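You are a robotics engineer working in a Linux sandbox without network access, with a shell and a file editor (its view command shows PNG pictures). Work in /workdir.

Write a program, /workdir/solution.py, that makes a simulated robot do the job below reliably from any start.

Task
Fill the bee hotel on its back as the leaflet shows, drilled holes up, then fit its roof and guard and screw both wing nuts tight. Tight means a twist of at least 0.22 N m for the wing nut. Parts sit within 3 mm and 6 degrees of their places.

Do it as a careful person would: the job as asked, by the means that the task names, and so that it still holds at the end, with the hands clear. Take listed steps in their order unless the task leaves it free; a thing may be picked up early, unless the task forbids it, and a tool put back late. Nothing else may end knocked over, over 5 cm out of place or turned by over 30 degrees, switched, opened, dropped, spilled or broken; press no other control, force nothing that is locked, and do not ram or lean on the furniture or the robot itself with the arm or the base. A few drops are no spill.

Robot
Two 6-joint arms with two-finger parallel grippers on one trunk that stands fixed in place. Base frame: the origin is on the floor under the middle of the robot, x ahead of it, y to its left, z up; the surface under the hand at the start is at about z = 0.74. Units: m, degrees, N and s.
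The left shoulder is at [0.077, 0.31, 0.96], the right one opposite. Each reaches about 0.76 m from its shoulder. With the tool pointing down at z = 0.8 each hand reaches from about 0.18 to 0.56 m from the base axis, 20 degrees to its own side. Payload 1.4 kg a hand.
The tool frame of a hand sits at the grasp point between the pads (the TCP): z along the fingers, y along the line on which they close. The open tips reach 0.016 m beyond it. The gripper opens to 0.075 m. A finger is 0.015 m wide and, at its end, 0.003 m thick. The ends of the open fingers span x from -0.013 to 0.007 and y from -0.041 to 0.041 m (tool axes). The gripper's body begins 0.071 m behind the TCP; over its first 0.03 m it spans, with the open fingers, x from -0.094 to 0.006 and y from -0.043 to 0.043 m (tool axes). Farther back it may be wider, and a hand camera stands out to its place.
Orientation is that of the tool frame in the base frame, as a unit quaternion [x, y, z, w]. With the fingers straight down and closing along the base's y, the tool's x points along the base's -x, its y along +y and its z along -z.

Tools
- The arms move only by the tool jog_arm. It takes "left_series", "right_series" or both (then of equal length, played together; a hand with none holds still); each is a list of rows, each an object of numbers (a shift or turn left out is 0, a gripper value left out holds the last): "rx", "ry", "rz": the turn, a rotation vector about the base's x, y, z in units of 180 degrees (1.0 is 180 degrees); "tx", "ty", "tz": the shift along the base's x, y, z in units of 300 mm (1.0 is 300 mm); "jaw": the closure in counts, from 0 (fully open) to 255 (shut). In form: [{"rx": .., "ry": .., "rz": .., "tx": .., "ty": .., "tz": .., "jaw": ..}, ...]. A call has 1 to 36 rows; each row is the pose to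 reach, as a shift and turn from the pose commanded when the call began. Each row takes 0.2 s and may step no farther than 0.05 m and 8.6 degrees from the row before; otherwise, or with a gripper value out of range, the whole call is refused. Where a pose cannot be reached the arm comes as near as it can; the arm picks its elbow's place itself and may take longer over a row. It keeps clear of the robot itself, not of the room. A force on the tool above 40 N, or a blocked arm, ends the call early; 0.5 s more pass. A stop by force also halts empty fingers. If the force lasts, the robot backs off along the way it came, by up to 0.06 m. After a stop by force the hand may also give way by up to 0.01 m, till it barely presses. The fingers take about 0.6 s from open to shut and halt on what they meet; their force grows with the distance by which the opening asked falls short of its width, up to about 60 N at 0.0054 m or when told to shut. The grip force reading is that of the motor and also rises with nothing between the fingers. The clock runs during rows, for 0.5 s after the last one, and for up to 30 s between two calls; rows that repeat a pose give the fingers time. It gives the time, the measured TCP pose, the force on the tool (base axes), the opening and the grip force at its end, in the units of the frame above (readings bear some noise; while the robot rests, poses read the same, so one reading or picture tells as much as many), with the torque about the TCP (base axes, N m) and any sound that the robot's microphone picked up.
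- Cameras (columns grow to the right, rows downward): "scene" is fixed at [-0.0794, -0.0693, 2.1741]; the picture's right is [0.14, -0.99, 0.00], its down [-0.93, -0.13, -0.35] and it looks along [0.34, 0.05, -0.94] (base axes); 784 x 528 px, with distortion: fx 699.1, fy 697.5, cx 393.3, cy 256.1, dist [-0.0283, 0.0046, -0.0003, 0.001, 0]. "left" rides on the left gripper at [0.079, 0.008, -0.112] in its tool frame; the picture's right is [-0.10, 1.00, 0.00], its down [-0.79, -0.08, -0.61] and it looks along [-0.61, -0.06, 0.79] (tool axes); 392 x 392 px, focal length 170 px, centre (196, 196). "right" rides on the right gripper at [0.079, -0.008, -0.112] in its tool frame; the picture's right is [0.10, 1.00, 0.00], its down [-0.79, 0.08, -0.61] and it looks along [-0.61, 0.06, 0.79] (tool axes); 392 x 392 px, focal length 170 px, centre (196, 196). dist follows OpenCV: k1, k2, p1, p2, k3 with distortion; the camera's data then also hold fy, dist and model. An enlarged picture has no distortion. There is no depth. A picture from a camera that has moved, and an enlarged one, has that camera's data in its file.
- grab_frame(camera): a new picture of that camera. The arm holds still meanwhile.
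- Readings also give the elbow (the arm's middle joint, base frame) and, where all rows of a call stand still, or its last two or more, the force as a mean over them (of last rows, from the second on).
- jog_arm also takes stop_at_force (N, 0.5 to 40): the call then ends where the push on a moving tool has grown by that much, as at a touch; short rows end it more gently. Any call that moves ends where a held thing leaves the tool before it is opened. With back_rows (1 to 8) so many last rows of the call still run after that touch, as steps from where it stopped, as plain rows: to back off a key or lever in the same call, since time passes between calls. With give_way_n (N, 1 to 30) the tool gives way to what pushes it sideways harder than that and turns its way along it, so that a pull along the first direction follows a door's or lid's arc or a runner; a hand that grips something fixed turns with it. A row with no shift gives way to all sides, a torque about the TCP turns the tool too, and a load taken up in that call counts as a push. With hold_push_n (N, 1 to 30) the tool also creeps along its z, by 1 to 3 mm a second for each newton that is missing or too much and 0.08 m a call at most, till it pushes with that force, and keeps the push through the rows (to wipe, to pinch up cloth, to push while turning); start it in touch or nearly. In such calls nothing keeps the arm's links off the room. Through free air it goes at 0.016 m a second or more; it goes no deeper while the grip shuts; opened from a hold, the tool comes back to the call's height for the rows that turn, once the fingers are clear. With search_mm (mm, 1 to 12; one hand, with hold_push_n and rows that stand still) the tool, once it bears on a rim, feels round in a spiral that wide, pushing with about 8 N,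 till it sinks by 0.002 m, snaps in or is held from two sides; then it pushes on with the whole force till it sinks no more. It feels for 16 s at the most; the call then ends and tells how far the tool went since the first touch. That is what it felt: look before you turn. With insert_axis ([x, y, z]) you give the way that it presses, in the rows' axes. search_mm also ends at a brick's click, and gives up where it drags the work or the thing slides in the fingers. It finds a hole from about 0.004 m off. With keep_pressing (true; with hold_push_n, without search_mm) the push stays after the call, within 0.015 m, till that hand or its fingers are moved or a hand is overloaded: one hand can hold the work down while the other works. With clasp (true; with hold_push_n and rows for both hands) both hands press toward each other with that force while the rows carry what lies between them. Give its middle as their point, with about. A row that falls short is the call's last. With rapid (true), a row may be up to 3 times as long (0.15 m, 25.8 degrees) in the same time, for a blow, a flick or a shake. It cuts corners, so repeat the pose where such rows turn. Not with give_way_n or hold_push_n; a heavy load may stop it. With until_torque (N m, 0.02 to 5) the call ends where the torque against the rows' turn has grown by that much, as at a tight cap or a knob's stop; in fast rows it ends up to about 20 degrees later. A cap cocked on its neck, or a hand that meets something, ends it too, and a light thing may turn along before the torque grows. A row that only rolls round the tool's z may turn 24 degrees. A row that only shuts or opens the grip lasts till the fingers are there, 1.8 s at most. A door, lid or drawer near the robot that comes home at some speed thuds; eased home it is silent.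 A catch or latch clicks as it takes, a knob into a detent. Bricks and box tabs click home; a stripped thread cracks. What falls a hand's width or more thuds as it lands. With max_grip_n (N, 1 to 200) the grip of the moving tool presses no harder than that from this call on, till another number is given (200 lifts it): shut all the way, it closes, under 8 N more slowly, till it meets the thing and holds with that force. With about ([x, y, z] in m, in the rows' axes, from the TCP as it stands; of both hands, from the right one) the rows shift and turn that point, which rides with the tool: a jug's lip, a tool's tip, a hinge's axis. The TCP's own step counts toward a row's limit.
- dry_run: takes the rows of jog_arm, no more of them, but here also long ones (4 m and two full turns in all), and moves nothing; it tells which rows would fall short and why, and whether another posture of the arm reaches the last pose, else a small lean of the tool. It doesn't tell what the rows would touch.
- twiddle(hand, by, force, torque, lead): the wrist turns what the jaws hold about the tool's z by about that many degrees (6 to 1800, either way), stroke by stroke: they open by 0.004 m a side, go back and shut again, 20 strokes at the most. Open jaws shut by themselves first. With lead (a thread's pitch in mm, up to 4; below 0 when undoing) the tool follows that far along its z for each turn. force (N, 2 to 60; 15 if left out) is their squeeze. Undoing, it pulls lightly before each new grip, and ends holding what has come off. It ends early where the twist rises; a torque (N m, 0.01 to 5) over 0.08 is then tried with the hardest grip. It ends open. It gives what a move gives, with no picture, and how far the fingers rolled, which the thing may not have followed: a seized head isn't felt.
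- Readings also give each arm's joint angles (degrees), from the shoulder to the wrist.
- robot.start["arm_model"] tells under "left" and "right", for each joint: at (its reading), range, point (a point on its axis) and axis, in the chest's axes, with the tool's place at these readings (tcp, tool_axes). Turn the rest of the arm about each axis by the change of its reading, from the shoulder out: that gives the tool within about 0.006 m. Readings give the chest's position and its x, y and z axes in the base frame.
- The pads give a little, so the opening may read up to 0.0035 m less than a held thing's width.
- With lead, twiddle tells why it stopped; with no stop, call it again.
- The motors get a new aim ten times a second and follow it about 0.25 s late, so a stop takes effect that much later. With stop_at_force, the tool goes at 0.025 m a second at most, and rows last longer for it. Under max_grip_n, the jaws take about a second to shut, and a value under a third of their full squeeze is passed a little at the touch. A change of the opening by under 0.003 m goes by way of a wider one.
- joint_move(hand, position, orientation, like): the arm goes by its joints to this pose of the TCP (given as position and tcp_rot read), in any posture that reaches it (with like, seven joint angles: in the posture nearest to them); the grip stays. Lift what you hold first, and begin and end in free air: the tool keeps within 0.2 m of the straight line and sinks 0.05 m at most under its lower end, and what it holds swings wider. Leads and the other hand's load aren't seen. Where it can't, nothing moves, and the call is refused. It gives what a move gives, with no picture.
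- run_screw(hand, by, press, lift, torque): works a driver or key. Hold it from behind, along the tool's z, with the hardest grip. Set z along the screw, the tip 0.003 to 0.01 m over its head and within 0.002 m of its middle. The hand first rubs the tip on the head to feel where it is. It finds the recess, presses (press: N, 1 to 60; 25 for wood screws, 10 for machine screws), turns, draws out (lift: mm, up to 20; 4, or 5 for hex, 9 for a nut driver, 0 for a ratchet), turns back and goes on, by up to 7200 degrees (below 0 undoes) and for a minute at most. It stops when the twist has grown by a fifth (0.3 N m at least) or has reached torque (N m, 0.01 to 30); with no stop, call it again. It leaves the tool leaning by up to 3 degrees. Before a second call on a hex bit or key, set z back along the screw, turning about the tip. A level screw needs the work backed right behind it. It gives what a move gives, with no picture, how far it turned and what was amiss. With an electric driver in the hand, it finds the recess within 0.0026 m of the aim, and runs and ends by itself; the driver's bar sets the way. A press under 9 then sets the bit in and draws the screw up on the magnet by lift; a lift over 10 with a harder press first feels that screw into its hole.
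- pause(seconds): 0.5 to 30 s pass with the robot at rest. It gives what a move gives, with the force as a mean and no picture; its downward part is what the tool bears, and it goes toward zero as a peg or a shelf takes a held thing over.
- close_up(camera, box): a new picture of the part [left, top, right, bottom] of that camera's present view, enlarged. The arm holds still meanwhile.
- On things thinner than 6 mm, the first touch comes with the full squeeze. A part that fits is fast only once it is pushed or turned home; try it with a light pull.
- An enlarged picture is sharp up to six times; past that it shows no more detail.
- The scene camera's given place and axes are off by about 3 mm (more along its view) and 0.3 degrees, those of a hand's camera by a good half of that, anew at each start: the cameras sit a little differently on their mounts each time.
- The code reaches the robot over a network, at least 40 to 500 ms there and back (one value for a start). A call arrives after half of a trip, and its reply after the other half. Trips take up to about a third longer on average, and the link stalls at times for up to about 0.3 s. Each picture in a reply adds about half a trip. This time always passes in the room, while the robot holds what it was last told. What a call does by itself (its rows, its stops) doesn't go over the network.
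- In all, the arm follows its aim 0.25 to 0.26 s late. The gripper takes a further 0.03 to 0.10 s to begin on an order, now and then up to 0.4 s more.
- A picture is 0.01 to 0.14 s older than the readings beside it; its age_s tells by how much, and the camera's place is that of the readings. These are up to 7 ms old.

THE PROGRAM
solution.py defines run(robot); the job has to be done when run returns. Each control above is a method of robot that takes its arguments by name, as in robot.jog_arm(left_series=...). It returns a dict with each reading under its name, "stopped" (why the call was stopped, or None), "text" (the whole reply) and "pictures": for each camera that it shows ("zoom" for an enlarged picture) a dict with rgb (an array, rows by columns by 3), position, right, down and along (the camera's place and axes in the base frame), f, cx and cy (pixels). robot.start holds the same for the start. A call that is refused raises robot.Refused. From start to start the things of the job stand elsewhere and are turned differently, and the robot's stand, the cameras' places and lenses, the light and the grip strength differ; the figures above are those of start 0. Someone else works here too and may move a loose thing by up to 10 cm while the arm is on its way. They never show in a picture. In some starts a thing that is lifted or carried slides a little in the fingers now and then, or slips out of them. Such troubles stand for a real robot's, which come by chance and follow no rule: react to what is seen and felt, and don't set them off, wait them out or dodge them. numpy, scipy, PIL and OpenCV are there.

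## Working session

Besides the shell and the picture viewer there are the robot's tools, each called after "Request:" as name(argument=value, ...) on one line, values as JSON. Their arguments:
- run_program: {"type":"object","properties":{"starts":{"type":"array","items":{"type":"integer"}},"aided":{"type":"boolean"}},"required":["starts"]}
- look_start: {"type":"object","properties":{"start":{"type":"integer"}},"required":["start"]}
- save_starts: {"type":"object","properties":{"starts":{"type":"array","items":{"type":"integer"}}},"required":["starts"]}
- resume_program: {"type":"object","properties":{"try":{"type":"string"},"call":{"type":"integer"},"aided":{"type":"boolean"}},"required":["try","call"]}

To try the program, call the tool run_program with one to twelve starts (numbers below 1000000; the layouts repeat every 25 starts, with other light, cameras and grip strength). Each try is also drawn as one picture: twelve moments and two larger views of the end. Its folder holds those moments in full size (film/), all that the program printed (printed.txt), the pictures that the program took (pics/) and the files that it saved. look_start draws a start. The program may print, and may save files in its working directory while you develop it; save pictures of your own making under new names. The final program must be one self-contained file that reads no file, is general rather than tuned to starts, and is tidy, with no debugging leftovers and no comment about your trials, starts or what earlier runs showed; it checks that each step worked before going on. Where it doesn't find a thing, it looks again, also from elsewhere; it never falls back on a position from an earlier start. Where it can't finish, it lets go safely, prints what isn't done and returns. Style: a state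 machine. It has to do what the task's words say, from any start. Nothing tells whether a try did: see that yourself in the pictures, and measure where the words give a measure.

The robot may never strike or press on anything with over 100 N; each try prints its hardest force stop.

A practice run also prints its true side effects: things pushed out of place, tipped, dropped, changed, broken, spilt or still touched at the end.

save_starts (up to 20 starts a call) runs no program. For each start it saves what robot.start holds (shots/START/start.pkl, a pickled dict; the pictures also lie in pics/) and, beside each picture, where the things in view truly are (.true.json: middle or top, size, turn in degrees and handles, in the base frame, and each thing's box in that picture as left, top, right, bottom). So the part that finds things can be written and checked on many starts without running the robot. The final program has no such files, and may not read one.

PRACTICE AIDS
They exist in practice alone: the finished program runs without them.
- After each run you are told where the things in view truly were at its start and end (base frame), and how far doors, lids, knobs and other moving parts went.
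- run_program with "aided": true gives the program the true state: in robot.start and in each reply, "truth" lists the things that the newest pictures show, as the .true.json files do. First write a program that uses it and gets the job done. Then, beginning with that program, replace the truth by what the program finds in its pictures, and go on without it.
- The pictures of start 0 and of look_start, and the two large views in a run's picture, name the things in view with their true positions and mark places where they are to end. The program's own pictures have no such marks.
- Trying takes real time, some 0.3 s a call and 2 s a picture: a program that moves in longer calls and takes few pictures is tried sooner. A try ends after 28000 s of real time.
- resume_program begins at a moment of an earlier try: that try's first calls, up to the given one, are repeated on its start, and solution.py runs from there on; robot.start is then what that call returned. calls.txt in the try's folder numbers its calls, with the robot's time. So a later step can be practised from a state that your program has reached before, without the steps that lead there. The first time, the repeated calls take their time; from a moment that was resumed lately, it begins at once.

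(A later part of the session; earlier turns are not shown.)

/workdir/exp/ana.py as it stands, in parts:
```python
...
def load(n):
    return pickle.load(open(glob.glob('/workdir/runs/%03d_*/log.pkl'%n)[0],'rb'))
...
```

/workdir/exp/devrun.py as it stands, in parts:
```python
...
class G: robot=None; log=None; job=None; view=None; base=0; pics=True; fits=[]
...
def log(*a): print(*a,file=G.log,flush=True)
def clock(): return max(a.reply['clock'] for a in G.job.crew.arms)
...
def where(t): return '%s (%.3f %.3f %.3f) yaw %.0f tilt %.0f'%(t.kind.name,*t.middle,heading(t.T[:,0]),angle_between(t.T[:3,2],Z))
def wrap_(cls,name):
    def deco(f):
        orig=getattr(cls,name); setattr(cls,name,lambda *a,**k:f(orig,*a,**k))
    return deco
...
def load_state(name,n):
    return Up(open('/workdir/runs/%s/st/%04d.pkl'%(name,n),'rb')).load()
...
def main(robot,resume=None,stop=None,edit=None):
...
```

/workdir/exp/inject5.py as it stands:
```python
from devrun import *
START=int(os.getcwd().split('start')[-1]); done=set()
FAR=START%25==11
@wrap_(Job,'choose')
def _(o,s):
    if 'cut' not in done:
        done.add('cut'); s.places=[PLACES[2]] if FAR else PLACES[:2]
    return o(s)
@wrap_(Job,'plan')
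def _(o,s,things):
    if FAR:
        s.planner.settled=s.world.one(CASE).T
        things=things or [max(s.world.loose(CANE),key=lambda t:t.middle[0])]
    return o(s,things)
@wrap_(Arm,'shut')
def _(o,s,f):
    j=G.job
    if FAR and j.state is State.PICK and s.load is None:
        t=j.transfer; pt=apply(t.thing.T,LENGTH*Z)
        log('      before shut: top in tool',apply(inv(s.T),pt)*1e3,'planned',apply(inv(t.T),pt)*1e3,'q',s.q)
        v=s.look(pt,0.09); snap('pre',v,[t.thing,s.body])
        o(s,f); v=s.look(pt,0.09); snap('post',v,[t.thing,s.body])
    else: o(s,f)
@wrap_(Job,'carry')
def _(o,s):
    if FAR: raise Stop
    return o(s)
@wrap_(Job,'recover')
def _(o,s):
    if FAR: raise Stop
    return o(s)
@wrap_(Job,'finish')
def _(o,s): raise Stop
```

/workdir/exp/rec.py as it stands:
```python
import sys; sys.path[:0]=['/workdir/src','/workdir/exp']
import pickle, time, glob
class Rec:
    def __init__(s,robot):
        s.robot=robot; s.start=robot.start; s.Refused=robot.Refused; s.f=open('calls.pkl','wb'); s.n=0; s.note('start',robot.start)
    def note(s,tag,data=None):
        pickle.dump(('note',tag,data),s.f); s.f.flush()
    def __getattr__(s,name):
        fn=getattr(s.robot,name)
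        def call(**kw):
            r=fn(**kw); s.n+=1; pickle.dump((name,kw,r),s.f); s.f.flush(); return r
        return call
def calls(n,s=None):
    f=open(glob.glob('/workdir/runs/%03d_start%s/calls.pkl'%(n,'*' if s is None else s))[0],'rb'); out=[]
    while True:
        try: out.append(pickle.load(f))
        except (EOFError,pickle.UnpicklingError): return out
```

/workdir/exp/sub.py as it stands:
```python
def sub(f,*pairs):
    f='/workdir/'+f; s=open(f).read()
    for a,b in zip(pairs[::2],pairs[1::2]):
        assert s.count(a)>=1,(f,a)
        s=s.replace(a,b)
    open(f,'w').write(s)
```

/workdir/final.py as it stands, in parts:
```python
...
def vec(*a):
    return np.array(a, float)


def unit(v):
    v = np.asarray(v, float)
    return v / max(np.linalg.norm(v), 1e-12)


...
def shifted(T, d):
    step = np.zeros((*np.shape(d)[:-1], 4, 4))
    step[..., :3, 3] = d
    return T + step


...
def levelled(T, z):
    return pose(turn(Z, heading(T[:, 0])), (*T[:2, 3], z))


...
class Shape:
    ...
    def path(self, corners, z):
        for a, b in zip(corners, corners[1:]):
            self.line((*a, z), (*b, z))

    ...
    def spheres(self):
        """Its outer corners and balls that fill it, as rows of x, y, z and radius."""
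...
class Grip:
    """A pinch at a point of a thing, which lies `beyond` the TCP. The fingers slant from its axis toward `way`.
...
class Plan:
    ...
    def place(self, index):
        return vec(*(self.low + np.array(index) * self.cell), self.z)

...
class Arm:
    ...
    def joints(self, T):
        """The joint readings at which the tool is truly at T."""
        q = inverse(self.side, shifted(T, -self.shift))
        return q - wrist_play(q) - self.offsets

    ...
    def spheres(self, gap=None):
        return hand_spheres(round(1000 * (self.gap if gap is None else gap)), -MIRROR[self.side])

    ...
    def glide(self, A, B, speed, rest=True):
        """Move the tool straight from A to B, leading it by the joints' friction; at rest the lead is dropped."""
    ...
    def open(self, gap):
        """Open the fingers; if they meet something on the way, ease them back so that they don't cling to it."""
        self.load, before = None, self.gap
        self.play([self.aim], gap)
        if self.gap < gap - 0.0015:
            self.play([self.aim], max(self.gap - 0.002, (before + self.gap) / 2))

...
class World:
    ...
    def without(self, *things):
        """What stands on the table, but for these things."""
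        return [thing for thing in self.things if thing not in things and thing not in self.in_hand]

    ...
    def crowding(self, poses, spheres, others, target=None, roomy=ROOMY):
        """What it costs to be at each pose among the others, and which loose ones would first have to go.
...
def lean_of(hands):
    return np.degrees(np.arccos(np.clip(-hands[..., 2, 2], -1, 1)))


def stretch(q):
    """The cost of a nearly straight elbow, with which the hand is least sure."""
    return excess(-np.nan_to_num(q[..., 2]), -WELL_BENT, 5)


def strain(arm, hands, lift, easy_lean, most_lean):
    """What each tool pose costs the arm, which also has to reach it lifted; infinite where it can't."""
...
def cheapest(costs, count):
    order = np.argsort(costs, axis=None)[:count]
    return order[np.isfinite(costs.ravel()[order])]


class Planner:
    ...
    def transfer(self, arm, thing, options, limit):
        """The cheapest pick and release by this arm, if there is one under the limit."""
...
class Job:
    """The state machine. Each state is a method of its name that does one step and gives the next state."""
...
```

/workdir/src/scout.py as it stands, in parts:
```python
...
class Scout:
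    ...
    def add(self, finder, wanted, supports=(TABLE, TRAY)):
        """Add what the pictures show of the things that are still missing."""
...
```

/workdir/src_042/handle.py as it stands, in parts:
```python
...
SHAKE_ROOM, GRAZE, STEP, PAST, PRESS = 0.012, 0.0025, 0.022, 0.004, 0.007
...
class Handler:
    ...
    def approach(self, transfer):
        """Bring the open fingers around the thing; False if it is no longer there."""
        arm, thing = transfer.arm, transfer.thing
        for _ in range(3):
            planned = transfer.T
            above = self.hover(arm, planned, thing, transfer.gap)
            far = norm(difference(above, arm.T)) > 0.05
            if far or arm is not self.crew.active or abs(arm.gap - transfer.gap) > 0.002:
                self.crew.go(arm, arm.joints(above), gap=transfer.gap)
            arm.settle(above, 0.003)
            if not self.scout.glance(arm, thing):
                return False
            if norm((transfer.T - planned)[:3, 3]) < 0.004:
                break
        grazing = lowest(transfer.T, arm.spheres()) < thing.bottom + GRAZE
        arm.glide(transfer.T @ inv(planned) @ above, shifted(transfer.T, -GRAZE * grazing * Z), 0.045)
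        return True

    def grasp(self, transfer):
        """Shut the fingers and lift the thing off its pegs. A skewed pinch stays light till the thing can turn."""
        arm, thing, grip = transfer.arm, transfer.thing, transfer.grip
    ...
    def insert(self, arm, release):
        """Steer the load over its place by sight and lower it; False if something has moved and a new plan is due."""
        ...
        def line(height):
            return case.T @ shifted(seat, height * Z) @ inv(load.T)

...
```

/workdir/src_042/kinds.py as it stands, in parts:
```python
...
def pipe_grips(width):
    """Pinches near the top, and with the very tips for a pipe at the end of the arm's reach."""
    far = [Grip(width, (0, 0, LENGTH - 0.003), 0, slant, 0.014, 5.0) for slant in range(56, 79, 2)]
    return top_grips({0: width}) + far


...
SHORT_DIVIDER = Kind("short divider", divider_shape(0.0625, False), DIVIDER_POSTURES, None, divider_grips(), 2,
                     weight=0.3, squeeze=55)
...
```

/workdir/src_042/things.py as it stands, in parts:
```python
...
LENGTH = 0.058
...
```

```bash
cd /workdir; for s in 461 436; do sed -n '/^INSPECT/,$p' runs/044_start$s/log.txt | cut -c1-230; done; for s in 455 458; do grep -A22 "plan . short" runs/044_start$s/log.txt | cut -c1-260 | tail -24; done; ls runs/044_start461/ov runs/044_start436/ov | grep "pre\|post\|glance"
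```

```text
INSPECT 132 t232 cpu89 #18
    again 136 q0.91 2 [ 0.6 -1.5  0.2  0.2  0.2  1.3]
    plan l bamboo cane (0.805 0.223 0.765) yaw 1 tilt 1 r0.75 lean 69 skew 14 gap 40 -> spot (0.34 0.54) yaw 60 tilt 0 lean 68 cost 39.2 0.2s
PICK 136 t238 cpu89 #18
    glance 139 q0.64 [ 2.9 -4.1  1.3 -0.1 -0.2 -0. ]
    glance 142 q0.65 [-0.4  3.   0.5 -0.  -0.1 -0. ]
      before shut: top in tool [-3.2  3.2 12.3] planned [-2.7  0.7 12.9] q [  5.6  89.6  22.9  -0.9  84.3 -14. ]
    grasp 148 [-0.2 -2.2 -1.2 -0.2  0.1 -0.2] gap 15.8 of 18.0 sag [ 0.1 -0.4  0.4 -0.3  0.   0.1]
CARRY 148 t263 cpu90 #18
END 148 t263 cpu90 ['270432']
INSPECT 126 t237 cpu108 #18
    again 130 q0.96 2 [-0.2 -1.6  0.4  0.1  0.2  1.9]
    plan l bamboo cane (0.808 0.222 0.763) yaw 2 tilt 1 r0.75 lean 71 skew 28 gap 40 -> spot (0.34 0.54) yaw 60 tilt 0 lean 68 cost 44.8 0.2s
PICK 130 t244 cpu108 #18
    glance 133 q0.66 [ 1.1 -5.   1.5 -0.  -0.  -0. ]
    glance 135 q0.71 [ 0.5  0.4  1.  -0.  -0.  -0. ]
      before shut: top in tool [ 1.3 -0.1 13.5] planned [-2.5  1.4 13. ] q [  4.6  88.7  26.6  -5.3  75.1 -32.1]
    grasp 141 [ 0.6 -0.9  3.9 -0.2 -0.1  0.2] gap 15.6 of 18.0 sag [-0.1  0.2 -0.3  0.2 -0.1 -0. ]
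CARRY 141 t268 cpu108 #18
END 141 t268 cpu108 ['264928']
    plan l short divider (0.548 0.343 0.776) yaw 90 tilt 0 r0.49 lean 10 skew 0 gap 30 -> place lean 10 cost 1.8 0.0s
INSPECT 201 t437 cpu106 #18
    again 205 q0.91 2 [-1.   2.   0.7  0.1  0.5  0.4]
    plan l short divider (0.547 0.345 0.776) yaw 90 tilt 1 r0.49 lean 10 skew 0 gap 30 -> place lean 10 cost 1.8 0.0s
PICK 205 t447 cpu106 #18
    glance 208 q0.87 [ 2.2 -1.  -0.4  0.2  0.2 -0.2]
    grasp 211 [ 1.5  1.5  3.  -0.1 -0.3  0.1] gap 7.0 of 7.8 sag [ 0.  -0.1 -0.5  0.3 -0.1 -0.1]
CARRY 211 t461 cpu106 #18
    side q0.79 [ 0.1 -1.  -2.  -0.  -0.3  0.1] across 0.81
    hotel 213 q0.77 [-0.1 -1.3 -1.6 -0.2 -0.3  0. ] both q0.87 [ 0.5 -1.1  1.7 -0.7  0.2 -0. ] SLID foot [-0.2 -4.  93.9]
    hotel 219 q0.78 [-1.3 -0.8  0.4  0.2  0.4 -0.2] load q0.79 [-0.3  0.   0.6 -0.1 -0.3 -0. ]  foot [ 0.2 -1.6 71.3]
    hotel 222 q0.78 [ 1.2 -0.1 -0.6 -0.4 -0.7  0.1] load q0.80 [-0.3  0.   0.6 -0.1 -0.3 -0. ]  foot [-1.3 -1.3 72.7]
    lower 236 goal 0 ok (-0.6 0.9 55) (-0.2 1.0 55) w(-0.1 1.0 55) (0.1 0.6 56) (0.1 0.7 55) w(-0.5 -1.6 51) (-0.7 -1.6 54) (-0.7 -1.6 49) (-0.5 -1.1 29) (-0.5 -0.8 7) (-0.6 -1.1 5) w(0.8 -0.8 3) (0.9 -1.0 2)
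VERIFY 239 t537 cpu109 #18
    hotel 241 q0.79 [-0.2  1.   0.7  0.4  0.7  0. ]
    part 242 q0.92 [-0.2  0.2  1.1  0.6  0.1  0.1]
FINISH 242 t539 cpu109 #19
END 242 t539 cpu109 ['270512']
    plan l short divider (0.598 0.394 0.777) yaw 90 tilt 0 r0.55 lean 17 skew 14 gap 30 -> place lean 10 cost 5.7 0.1s
INSPECT 213 t519 cpu107 #18
    again 217 q0.90 2 [-1.5  1.4  0.7  0.1  0.1  0.4]
    plan l short divider (0.597 0.395 0.778) yaw 91 tilt 0 r0.55 lean 17 skew 14 gap 30 -> place lean 10 cost 5.7 0.1s
PICK 217 t530 cpu107 #18
    glance 221 q0.86 [-0.5 -0.1 -0.4  0.5  0.4  0.1]
    grasp 225 [ 1.  -0.8  2.  -0.2 -0.4 -0.3] gap 7.0 of 7.8 sag [ 0.2 -0.2 -0.  -0.   0.   0. ]
CARRY 225 t553 cpu107 #18
    side q0.75 [ 2.1 -0.9 -1.7 -0.1 -0.4  0.2] across 0.80
    hotel 227 q0.81 [-1.5 -1.2 -0.6 -0.   0.4 -0.2] both q0.84 [-1.8 -0.2  1.9 -0.9 -3.1 -0.1] SLID foot [-1.  -0.8 90.2]
    hotel 233 q0.78 [-0.2 -0.8 -0.3 -0.1 -0.1 -0.1] load q0.83 [-0.2  0.   0.1 -0.  -0.2 -0. ]  foot [-2.3 -0.5 73.8]
    hotel 236 q0.77 [-0.   0.5  0.2  0.   0.2  0.1] load q0.82 [-0.2  0.   0.1 -0.  -0.2 -0. ]  foot [-0.1 -0.1 71.2]
    lower 241 goal 0 ok (0.8 0.5 52) (0.9 0.5 30) (0.6 -0.0 8) (0.7 -0.0 -2)
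VERIFY 244 t600 cpu109 #18
    hotel 246 q0.81 [ 0.7  0.7  0.   0.2 -0.1  0.1]
    part 247 q0.90 [-0.3 -0.1  0.9 -0.3  0.3 -0.1]
FINISH 247 t602 cpu110 #19
END 247 t602 cpu110 ['269132']
0133_glance.jpg
0135_glance.jpg
0137_pre.jpg
0139_post.jpg
0139_glance.jpg
0142_glance.jpg
0144_pre.jpg
0146_post.jpg
```

```bash
cd /workdir; python - <<'EOF'
import cv2,numpy as np,glob
ims=[]
for s in (461,436):
    fs=sorted(glob.glob('runs/044_start%d/ov/*.jpg'%s)); fs=[f for f in fs if any(k in f for k in('glance','pre','post'))][-3:]
    ims.append(np.hstack([cv2.resize(cv2.imread(f),(333,333),interpolation=cv2.INTER_AREA) for f in fs]))
cv2.imwrite('v/a.png',np.vstack(ims))
EOF
cat > exp/t100.py <<'EOF'
from devrun import *
class R: start=None
G.robot=R(); G.log=sys.stdout
j=load_state('044_start436',130); t=j.thing; arm=j.transfer.arm
print(where(t),t.T[2,3],TABLE,WELL_BENT,JOINT_LOW,JOINT_HIGH)
t.T=levelled(t.T,TABLE); t.T[:2,3]=(0.805,0.221)
for depth in (0.003,0.006,0.009):
  for beyond in (0.014,0.012,0.010):
    gs=[Grip(0.018,(0,0,LENGTH-depth),0,sl,beyond,5.0) for sl in range(56,83,2)]
    hands=t.T@CANE.symmetries[:,None]@np.array([g.skewed for g in gs])[:,None]
    c=strain(arm,hands,0.03,35,80)+(SKEWS/9)**2+(SKEWS!=0)
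    ch=cheapest(c,400); P_=hands.reshape(-1,4,4)[ch]
    if not len(ch): print(depth,beyond,'none'); continue
    cr=j.world.crowding(P_,arm.spheres(0.04),j.world.without(),t)[0]; k=np.argmin(c.ravel()[ch]+cr)
    print(depth,beyond,'cost %.1f crowd %.1f lean %.0f skew %.0f'%(c.ravel()[ch][k],cr[k],lean_of(P_[k]),SKEWS[ch[k]%9]),arm.joints(P_[k]))
EOF
python exp/t100.py
```

```text
bamboo cane (0.808 0.222 0.763) yaw 2 tilt 1 0.7343560628960876 0.74 44.0 [-148.  -88.    2.  -88.    2. -118.] [173. 118. 175.  88. 178. 118.]
0.003 0.014 cost 11.5 crowd 3.0 lean 73 skew 14 [  5.3  85.   35.2 -12.1  83.8 -13.3]
0.003 0.012 cost 13.7 crowd 3.4 lean 73 skew 14 [  5.4  86.2  32.8 -10.9  83.8 -13.3]
0.003 0.01 cost 18.2 crowd 2.8 lean 73 skew 21 [  6.4  87.3  31.6 -11.5  86.8 -19.6]
0.006 0.014 cost 14.0 crowd 3.8 lean 73 skew 21 [  6.4  85.4  36.1 -14.1  86.8 -19.6]
0.006 0.012 cost 20.3 crowd 2.4 lean 72 skew 28 [  3.7  86.5  33.5 -11.3  72.9 -31.6]
0.006 0.01 cost 23.1 crowd 2.6 lean 72 skew 28 [  3.8  87.8  31.  -10.1  72.9 -31.6]
0.009 0.014 cost 16.7 crowd 4.0 lean 71 skew 14 [  5.5  87.2  30.1  -7.3  84.5 -13.3]
0.009 0.012 cost 21.4 crowd 3.7 lean 71 skew 21 [  6.7  88.4  28.9  -8.   87.8 -19.5]
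0.009 0.01 cost 26.9 crowd 4.4 lean 71 skew 21 [  6.6  90.2  25.3  -6.3  87.8 -19.5]
```

View /workdir/v/a.png

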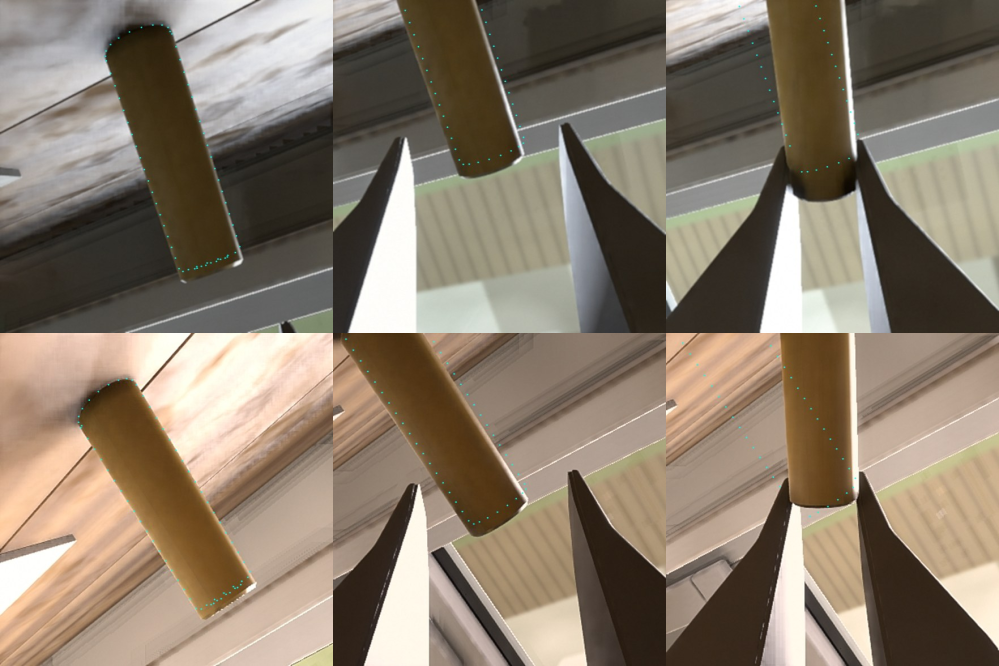

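```bash
cd /workdir; python - <<'EOF'
import sys; sys.path.insert(0,'exp')
from sub import sub
sub('src/kinds.py','''    far = [Grip(width, (0, 0, LENGTH - 0.003), 0, slant, 0.014, 5.0) for slant in range(56, 79, 2)]
''','''    far = [Grip(width, (0, 0, LENGTH - depth), 0, slant, 0.014, cost) for slant in range(56, 79, 2)
           for depth, cost in ((0.0055, 5.0), (0.003, 14.0))]
''')
sub('src/handle.py','''        arm.glide(transfer.T @ inv(planned) @ above, shifted(transfer.T, -GRAZE * grazing * Z), 0.045)
''','''        arm.glide(transfer.T @ inv(planned) @ above, shifted(transfer.T, -GRAZE * grazing * Z), 0.045)
        high = (arm.T - transfer.T)[2, 3]
        if stretch(arm.q) and high > 0.002:
            arm.glide(arm.T, shifted(transfer.T, -min(high, 0.004) / 2 * Z), 0.02)
''')
EOF
cat > solution.py <<'EOF'
import sys; sys.path[:0]=['/workdir/exp']
from inject5 import *
import inject5
inject5.done.add('cut')
n={436:126,461:132,458:225}[START]
first=[True]
@wrap_(Handler,'lower')
def _(o,s,arm,place,line,top,goal):
    if first[0] and place.kind is SHORT_DIVIDER:
        first[0]=False; far=(arm.T@arm.load.T)[:3,3]-arm.T[:3,3]; far=unit(far*(1,1,0)); log('  INJECT',far)
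        return o(s,arm,place,lambda h:shifted(line(h),0.011*far),top,goal)
    return o(s,arm,place,line,top,goal)
def run(robot): main(robot, resume=('044_start%d'%START,n), stop=lambda j:clock()>1100)
EOF
grep -n "^INSPECT\|^CARRY" runs/044_start458/log.txt | tail -3; ls runs/044_start458/st runs/044_start436/st runs/044_start461/st | tr '\n' ' '
```

```text
47:CARRY 188 t461 cpu104 #17
58:INSPECT 213 t519 cpu107 #18
64:CARRY 225 t553 cpu107 #18
runs/044_start436/st: 0000.pkl 0002.pkl 0031.pkl 0126.pkl 0130.pkl 0141.pkl  runs/044_start458/st: 0000.pkl 0002.pkl 0031.pkl 0120.pkl 0124.pkl 0130.pkl 0137.pkl 0142.pkl 0148.pkl 0155.pkl 0162.pkl 0169.pkl 0177.pkl 0181.pkl 0188.pkl 0210.pkl 0213.pkl 0217.pkl 0225.pkl 0244.pkl 0247.pkl  runs/044_start461/st: 0000.pkl 0002.pkl 0031.pkl 0132.pkl 0136.pkl 0148.pkl 
```

Request:
resume_program(try="runs/044_start436", call=126)

```text
start 436: the program ran to its end; ended at 271 s after 16 calls; force stops 0; side effects: hotel cane0 is still touched; picture: runs/045_start436/film.png
truly, at the start (base frame, m): hotel case middle [0.387, -0.061, 0.787], turned -171.0 degrees; long divider middle [0.605, 0.29, 0.777], turned -90.0 degrees; short divider middle [0.55, 0.29, 0.777], turned -90.0 degrees; bamboo cane middle [0.803, 0.216, 0.769], turned -138.0 degrees; bamboo cane middle [0.387, 0.131, 0.777], turned 13.0 degrees; bamboo cane middle [0.576, 0.037, 0.769], turned 102.0 degrees; bamboo cane middle [0.472, 0.462, 0.769], turned 123.0 degrees; bamboo cane middle [0.332, 0.274, 0.777], turned 179.0 degrees; bamboo cane middle [0.422, 0.159, 0.777], turned -6.0 degrees; nesting tube middle [0.299, 0.209, 0.769], turned 102.0 degrees; nesting tube middle [0.437, 0.374, 0.777], turned 143.0 degrees; nesting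 tube middle [0.519, -0.006, 0.769], turned -16.0 degrees; nesting tube middle [0.366, 0.445, 0.769], turned 56.0 degrees; drilled block middle [0.553, 0.112, 0.777], turned 164.0 degrees; drilled block middle [0.495, 0.402, 0.775], turned -178.0 degrees; birch log middle [0.66, 0.205, 0.773], turned -91.0 degrees
truly, at the end (base frame, m): hotel case middle [0.387, -0.061, 0.787], turned -171.0 degrees; long divider middle [0.605, 0.29, 0.777], turned -90.0 degrees; short divider middle [0.55, 0.29, 0.777], turned -90.0 degrees; bamboo cane middle [0.802, 0.22, 0.788], turned -145.0 degrees; bamboo cane middle [0.387, 0.131, 0.777], turned 13.0 degrees; bamboo cane middle [0.576, 0.037, 0.769], turned 102.0 degrees; bamboo cane middle [0.472, 0.462, 0.769], turned 123.0 degrees; bamboo cane middle [0.332, 0.274, 0.777], turned 179.0 degrees; bamboo cane middle [0.422, 0.159, 0.777], turned -6.0 degrees; nesting tube middle [0.299, 0.209, 0.769], turned 102.0 degrees; nesting tube middle [0.437, 0.374, 0.777], turned 143.0 degrees; nesting tube middle [0.519, -0.006, 0.769], turned -16.0 degrees; nesting tube middle [0.366, 0.445, 0.769], turned 56.0 degrees; drilled block middle [0.553, 0.112, 0.777], turned 164.0 degrees; drilled block middle [0.495, 0.402, 0.775], turned -178.0 degrees; birch log middle [0.66, 0.205, 0.773], turned -91.0 degrees
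/workdir/src/fit.py:38: RuntimeWarning: Mean of empty slice.
  return points[shown], tangents[shown], float(shown.mean())
  ret = ret.dtype.type(ret / rcount)
stopped
```

Request:
resume_program(try="runs/044_start461", call=132)

```text
start 461: the program ran to its end; ended at 257 s after 14 calls; force stops 0; side effects: hotel cane0 is still touched; picture: runs/046_start461/film.png
truly, at the start (base frame, m): hotel case middle [0.387, -0.061, 0.787], turned -171.0 degrees; long divider middle [0.605, 0.29, 0.777], turned -90.0 degrees; short divider middle [0.55, 0.29, 0.777], turned -90.0 degrees; bamboo cane middle [0.387, 0.131, 0.777], turned 13.0 degrees; bamboo cane middle [0.576, 0.037, 0.769], turned 102.0 degrees; bamboo cane middle [0.472, 0.462, 0.769], turned 123.0 degrees; bamboo cane middle [0.332, 0.274, 0.777], turned 179.0 degrees; bamboo cane middle [0.422, 0.159, 0.777], turned -6.0 degrees; nesting tube middle [0.299, 0.209, 0.769], turned 102.0 degrees; nesting tube middle [0.437, 0.374, 0.777], turned 143.0 degrees; nesting tube middle [0.519, -0.006, 0.769], turned -16.0 degrees; nesting tube middle [0.366, 0.445, 0.769], turned 56.0 degrees; drilled block middle [0.553, 0.112, 0.777], turned 164.0 degrees; drilled block middle [0.495, 0.402, 0.775], turned -178.0 degrees; birch log middle [0.66, 0.205, 0.773], turned -91.0 degrees; gable roof middle [0.557, -0.414, 0.791], turned 77.0 degrees
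truly, at the end (base frame, m): hotel case middle [0.387, -0.061, 0.787], turned -171.0 degrees; long divider middle [0.605, 0.29, 0.777], turned -90.0 degrees; short divider middle [0.55, 0.29, 0.777], turned -90.0 degrees; bamboo cane middle [0.799, 0.222, 0.8], turned -125.0 degrees; bamboo cane middle [0.387, 0.131, 0.777], turned 13.0 degrees; bamboo cane middle [0.576, 0.037, 0.769], turned 102.0 degrees; bamboo cane middle [0.472, 0.462, 0.769], turned 123.0 degrees; bamboo cane middle [0.332, 0.274, 0.777], turned 179.0 degrees; bamboo cane middle [0.422, 0.159, 0.777], turned -6.0 degrees; nesting tube middle [0.299, 0.209, 0.769], turned 102.0 degrees; nesting tube middle [0.437, 0.374, 0.777], turned 143.0 degrees; nesting tube middle [0.519, -0.006, 0.769], turned -16.0 degrees; nesting tube middle [0.366, 0.445, 0.769], turned 56.0 degrees; drilled block middle [0.553, 0.112, 0.777], turned 164.0 degrees; drilled block middle [0.495, 0.402, 0.775], turned -178.0 degrees; gable roof middle [0.557, -0.414, 0.791], turned 77.0 degrees
/workdir/src/fit.py:38: RuntimeWarning: Mean of empty slice.
  return points[shown], tangents[shown], float(shown.mean())
  ret = ret.dtype.type(ret / rcount)
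stopped
```

Request:
resume_program(try="runs/044_start458", call=225)

```text
start 458: the program ran to its end; ended at 693 s after 52 calls; force stops 0; side effects: none; picture: runs/047_start458/film.png
truly, at the start (base frame, m): hotel case middle [0.493, 0.079, 0.787], turned -91.0 degrees; long divider middle [0.655, 0.39, 0.777], turned -90.0 degrees; short divider middle [0.6, 0.39, 0.777], turned -90.0 degrees; bamboo cane middle [0.44, 0.194, 0.777], turned -167.0 degrees; bamboo cane middle [0.474, 0.484, 0.777], turned -7.0 degrees; bamboo cane middle [0.524, 0.42, 0.777], turned 20.0 degrees; bamboo cane middle [0.459, 0.234, 0.777], turned -138.0 degrees; bamboo cane middle [0.332, 0.352, 0.769], turned -17.0 degrees; bamboo cane middle [0.38, -0.011, 0.769], turned -149.0 degrees; nesting tube middle [0.58, 0.197, 0.777], turned 89.0 degrees; nesting tube middle [0.727, 0.362, 0.769], turned -121.0 degrees; nesting tube middle [0.374, 0.133, 0.769], turned -16.0 degrees; nesting tube middle [0.331, 0.266, 0.769], turned 67.0 degrees; drilled block middle [0.519, 0.253, 0.777], turned 44.0 degrees; drilled block middle [0.539, 0.563, 0.769], turned -110.0 degrees; birch log middle [0.686, 0.015, 0.769], turned -22.0 degrees
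truly, at the end (base frame, m): hotel case middle [0.421, 0.059, 0.787], turned 90.0 degrees; long divider middle [0.426, 0.059, 0.781], turned -90.0 degrees; short divider middle [0.425, 0.059, 0.781], turned 180.0 degrees; bamboo cane middle [0.44, 0.195, 0.777], turned -166.0 degrees; bamboo cane middle [0.47, 0.485, 0.777], turned -6.0 degrees; bamboo cane middle [0.521, 0.422, 0.777], turned 20.0 degrees; bamboo cane middle [0.458, 0.235, 0.777], turned -138.0 degrees; bamboo cane middle [0.332, 0.352, 0.769], turned -17.0 degrees; bamboo cane middle [0.392, -0.334, 0.777], turned 127.0 degrees; nesting tube middle [0.579, 0.2, 0.777], turned 90.0 degrees; nesting tube middle [0.727, 0.362, 0.769], turned -121.0 degrees; nesting tube middle [0.429, 0.323, 0.777], turned 56.0 degrees; nesting tube middle [0.331, 0.266, 0.769], turned 67.0 degrees; drilled block middle [0.518, 0.255, 0.777], turned 45.0 degrees; drilled block middle [0.539, 0.563, 0.769], turned -110.0 degrees; birch log middle [0.686, 0.015, 0.769], turned -22.0 degrees
carry: the short divider did not go in
stopped
```

```bash
cd /workdir; for d in runs/04[5-7]_*; do echo $d; cut -c1-330 $d/log.txt; done
```

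```text
runs/045_start436
CHOOSE 126 t237 cpu1 #0
    plan l bamboo cane (0.808 0.223 0.763) yaw 0 tilt 1 r0.75 lean 71 skew 28 gap 40 -> spot (0.34 0.54) yaw 60 tilt 0 lean 68 cost 54.7 0.2s
INSPECT 126 t237 cpu2 #0
    again 130 q0.95 2 [-0.3 -1.7  0.4  0.1  0.2  1.8]
    plan l bamboo cane (0.808 0.222 0.763) yaw 2 tilt 1 r0.75 lean 71 skew 28 gap 40 -> spot (0.44 0.25) yaw 0 tilt 0 lean 68 cost 46.7 0.2s
PICK 130 t244 cpu2 #0
    glance 133 q0.65 [ 1.1 -5.   1.3 -0.1  0.  -0. ]
    glance 136 q0.66 [ 0.4  3.4  1.  -0.  -0.2 -0. ]
      before shut: top in tool [-5.   6.6 12.3] planned [-4.5  2.6 12.2] q [  4.5  88.6  28.5  -6.5  74.8 -32.2]
    grasp 142 [-1.9 -2.8 -2.2 -0.   0.5  0. ] gap 15.9 of 18.0 sag [ 0.1  0.2  0.1  0.1 -0.1  0. ]
CARRY 142 t270 cpu2 #0
END 142 t270 cpu2 ['130612']
runs/046_start461
CHOOSE 132 t232 cpu1 #0
    plan l bamboo cane (0.804 0.224 0.764) yaw 0 tilt 0 r0.75 lean 69 skew 14 gap 40 -> spot (0.34 0.54) yaw 60 tilt 0 lean 68 cost 36.9 0.2s
INSPECT 132 t232 cpu1 #0
    again 136 q0.88 2 [ 0.6 -1.7  0.2  0.2  0.2  1.3]
    plan l bamboo cane (0.805 0.223 0.765) yaw 1 tilt 1 r0.75 lean 69 skew 14 gap 40 -> spot (0.34 0.54) yaw 60 tilt 0 lean 68 cost 40.5 0.1s
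PICK 136 t238 cpu2 #0
    glance 139 q0.61 [ 3.2 -0.4  1.4 -0.  -0.3 -0.1]
      before shut: top in tool [-5.2  4.  10.6] planned [-4.9  1.3 12. ] q [  5.6  92.4  17.9   1.2  84.3 -14.2]
    grasp 146 [ 0.6 -2.5 -1.4 -0.1 -0.  -0.2] gap 15.7 of 18.0 sag [ 0.   0.  -0.2  0.1 -0.  -0. ]
CARRY 146 t257 cpu2 #0
END 146 t257 cpu2 ['130592']
runs/047_start458
CARRY 225 t553 cpu2 #18
    side q0.75 [ 1.7 -1.4 -1.6 -0.2 -0.4  0.2] across 0.80
    hotel 227 q0.80 [-1.2 -0.6 -0.8  0.1  0.3 -0.2] both q0.86 [-1.8 -0.2  1.9 -0.9 -3.2 -0.1] SLID foot [-2.1 -0.2 91.4]
    hotel 233 q0.78 [-0.5 -1.3  0.2 -0.2 -0.1 -0.2] load q0.81 [-0.2 -0.  -0.  -0.  -0.2  0. ]  foot [-1.3 -0.5 72.5]
    hotel 236 q0.80 [ 0.3  0.8 -0.5 -0.1  0.1  0.1] load q0.82 [-0.2 -0.   0.1 -0.  -0.2  0. ]  foot [-1.5  0.1 72.9]
  INJECT [-1.  -0.1 -0. ]
    lower 253 goal 0 STUCK (4.7 -0.3 57) (4.6 -0.1 57) w(1.0 -1.3 58) (0.6 -0.7 57) (0.4 -1.5 56) w(-0.4 -1.1 57) (-0.3 -0.6 56) (-0.2 -0.8 56) w(1.1 0.0 55) (0.7 0.1 56) (0.8 0.2 56) w(1.4 0.5 55) (0.7 1.0 55) (1.0 0.9 55) (-0.4 -1.2 74)
  SETBACK 253 Setback the short divider did not go in
RECOVER 253 t641 cpu4 #18
CARRY 255 t644 cpu4 #18
    side q0.77 [ 1.6 -0.9 -1.   0.2 -0.8  0.1] across 0.81
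    hotel 257 q0.80 [ 0.   0.1  0.2 -0.1  0.3  0. ] both q0.85 [ 1.9 -0.  -1.4 -0.   2.1  0.1]  foot [ 0.1  2.1 91.8]
    hotel 263 q0.79 [ 1.3  0.7  0.1  0.2 -0.9  0.1] load q0.82 [-0.1 -0.   0.3 -0.  -0.1 -0. ]  foot [ 0.1 -1.5 72.1]
    hotel 266 q0.79 [-0.9  0.5  0.3  0.   0.7  0.1] load q0.84 [-0.1 -0.1  0.4  0.  -0.1 -0. ]  foot [-0.3 -1.1 72. ]
    lower 271 goal -0 ok (0.2 0.2 51) (0.2 0.3 30) (0.5 0.8 7) (0.4 0.7 -3)
VERIFY 274 t689 cpu7 #18
    hotel 276 q0.80 [-0.3 -0.5 -0.   0.  -0.  -0.1]
    part 277 q0.92 [-0.4  0.3  0.8  0.4  0.1 -0. ]
FINISH 277 t691 cpu7 #19
END 277 t691 cpu8 ['148088']
```

```bash
cd /workdir; python exp/build.py; cp final.py solution.py; diff final_043.py solution.py; python - <<'EOF'
import pickle,glob,importlib.util
spec=importlib.util.spec_from_file_location('s','solution.py'); m=importlib.util.module_from_spec(spec); spec.loader.exec_module(m)
class R:
    start=pickle.load(open(sorted(glob.glob('shots/*/start.pkl'))[0],'rb'))
    class Refused(Exception): pass
print(m.Job(R()).state, m.stretch(m.vec(0,0,30,0,0,0)), m.stretch(m.vec(0,0,60,0,0,0)))
EOF
rm -rf __pycache__
```

```text
twice: []
unused: [] []
lines 3082 long 0
undefined: ['self'] unused imports: []
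598c598,599
<     far = [Grip(width, (0, 0, LENGTH - 0.003), 0, slant, 0.014, 5.0) for slant in range(56, 79, 2)]
---
>     far = [Grip(width, (0, 0, LENGTH - depth), 0, slant, 0.014, cost) for slant in range(56, 79, 2)
>            for depth, cost in ((0.0055, 5.0), (0.003, 14.0))]
2446,2447c2447,2451
<         slid = best_fit(fitted(pose(turn(Y, tilt), depth * down) @ holds[k], 3) for depth in (0, 0.005, 0.01)
<                         for tilt in (0, -7, 7, -14, 14)[:5 if beside else 3])
---
>         slides = [pose(turn(Y, tilt), depth * down) @ holds[k] for depth in (0, 0.005, 0.01)
>                   for tilt in (0, -7, 7, -14, 14)[:5 if beside else 3]]
>         if beside and load.misfits >= 1:  # What has caught on the case may have been levered far round.
>             slides += [turned(holds[k], turn(Y, a * tilt), 0.008 * Z) for tilt in (21, 28, 35, 42) for a in (-1, 1)]
>         slid = best_fit(fitted(hold, 3) for hold in slides)
2569a2574,2576
>         high = (arm.T - transfer.T)[2, 3]
>         if stretch(arm.q) and high > 0.002:
>             arm.glide(arm.T, shifted(transfer.T, -min(high, 0.004) / 2 * Z), 0.02)
State.START 7.839999999999999 0.0
```

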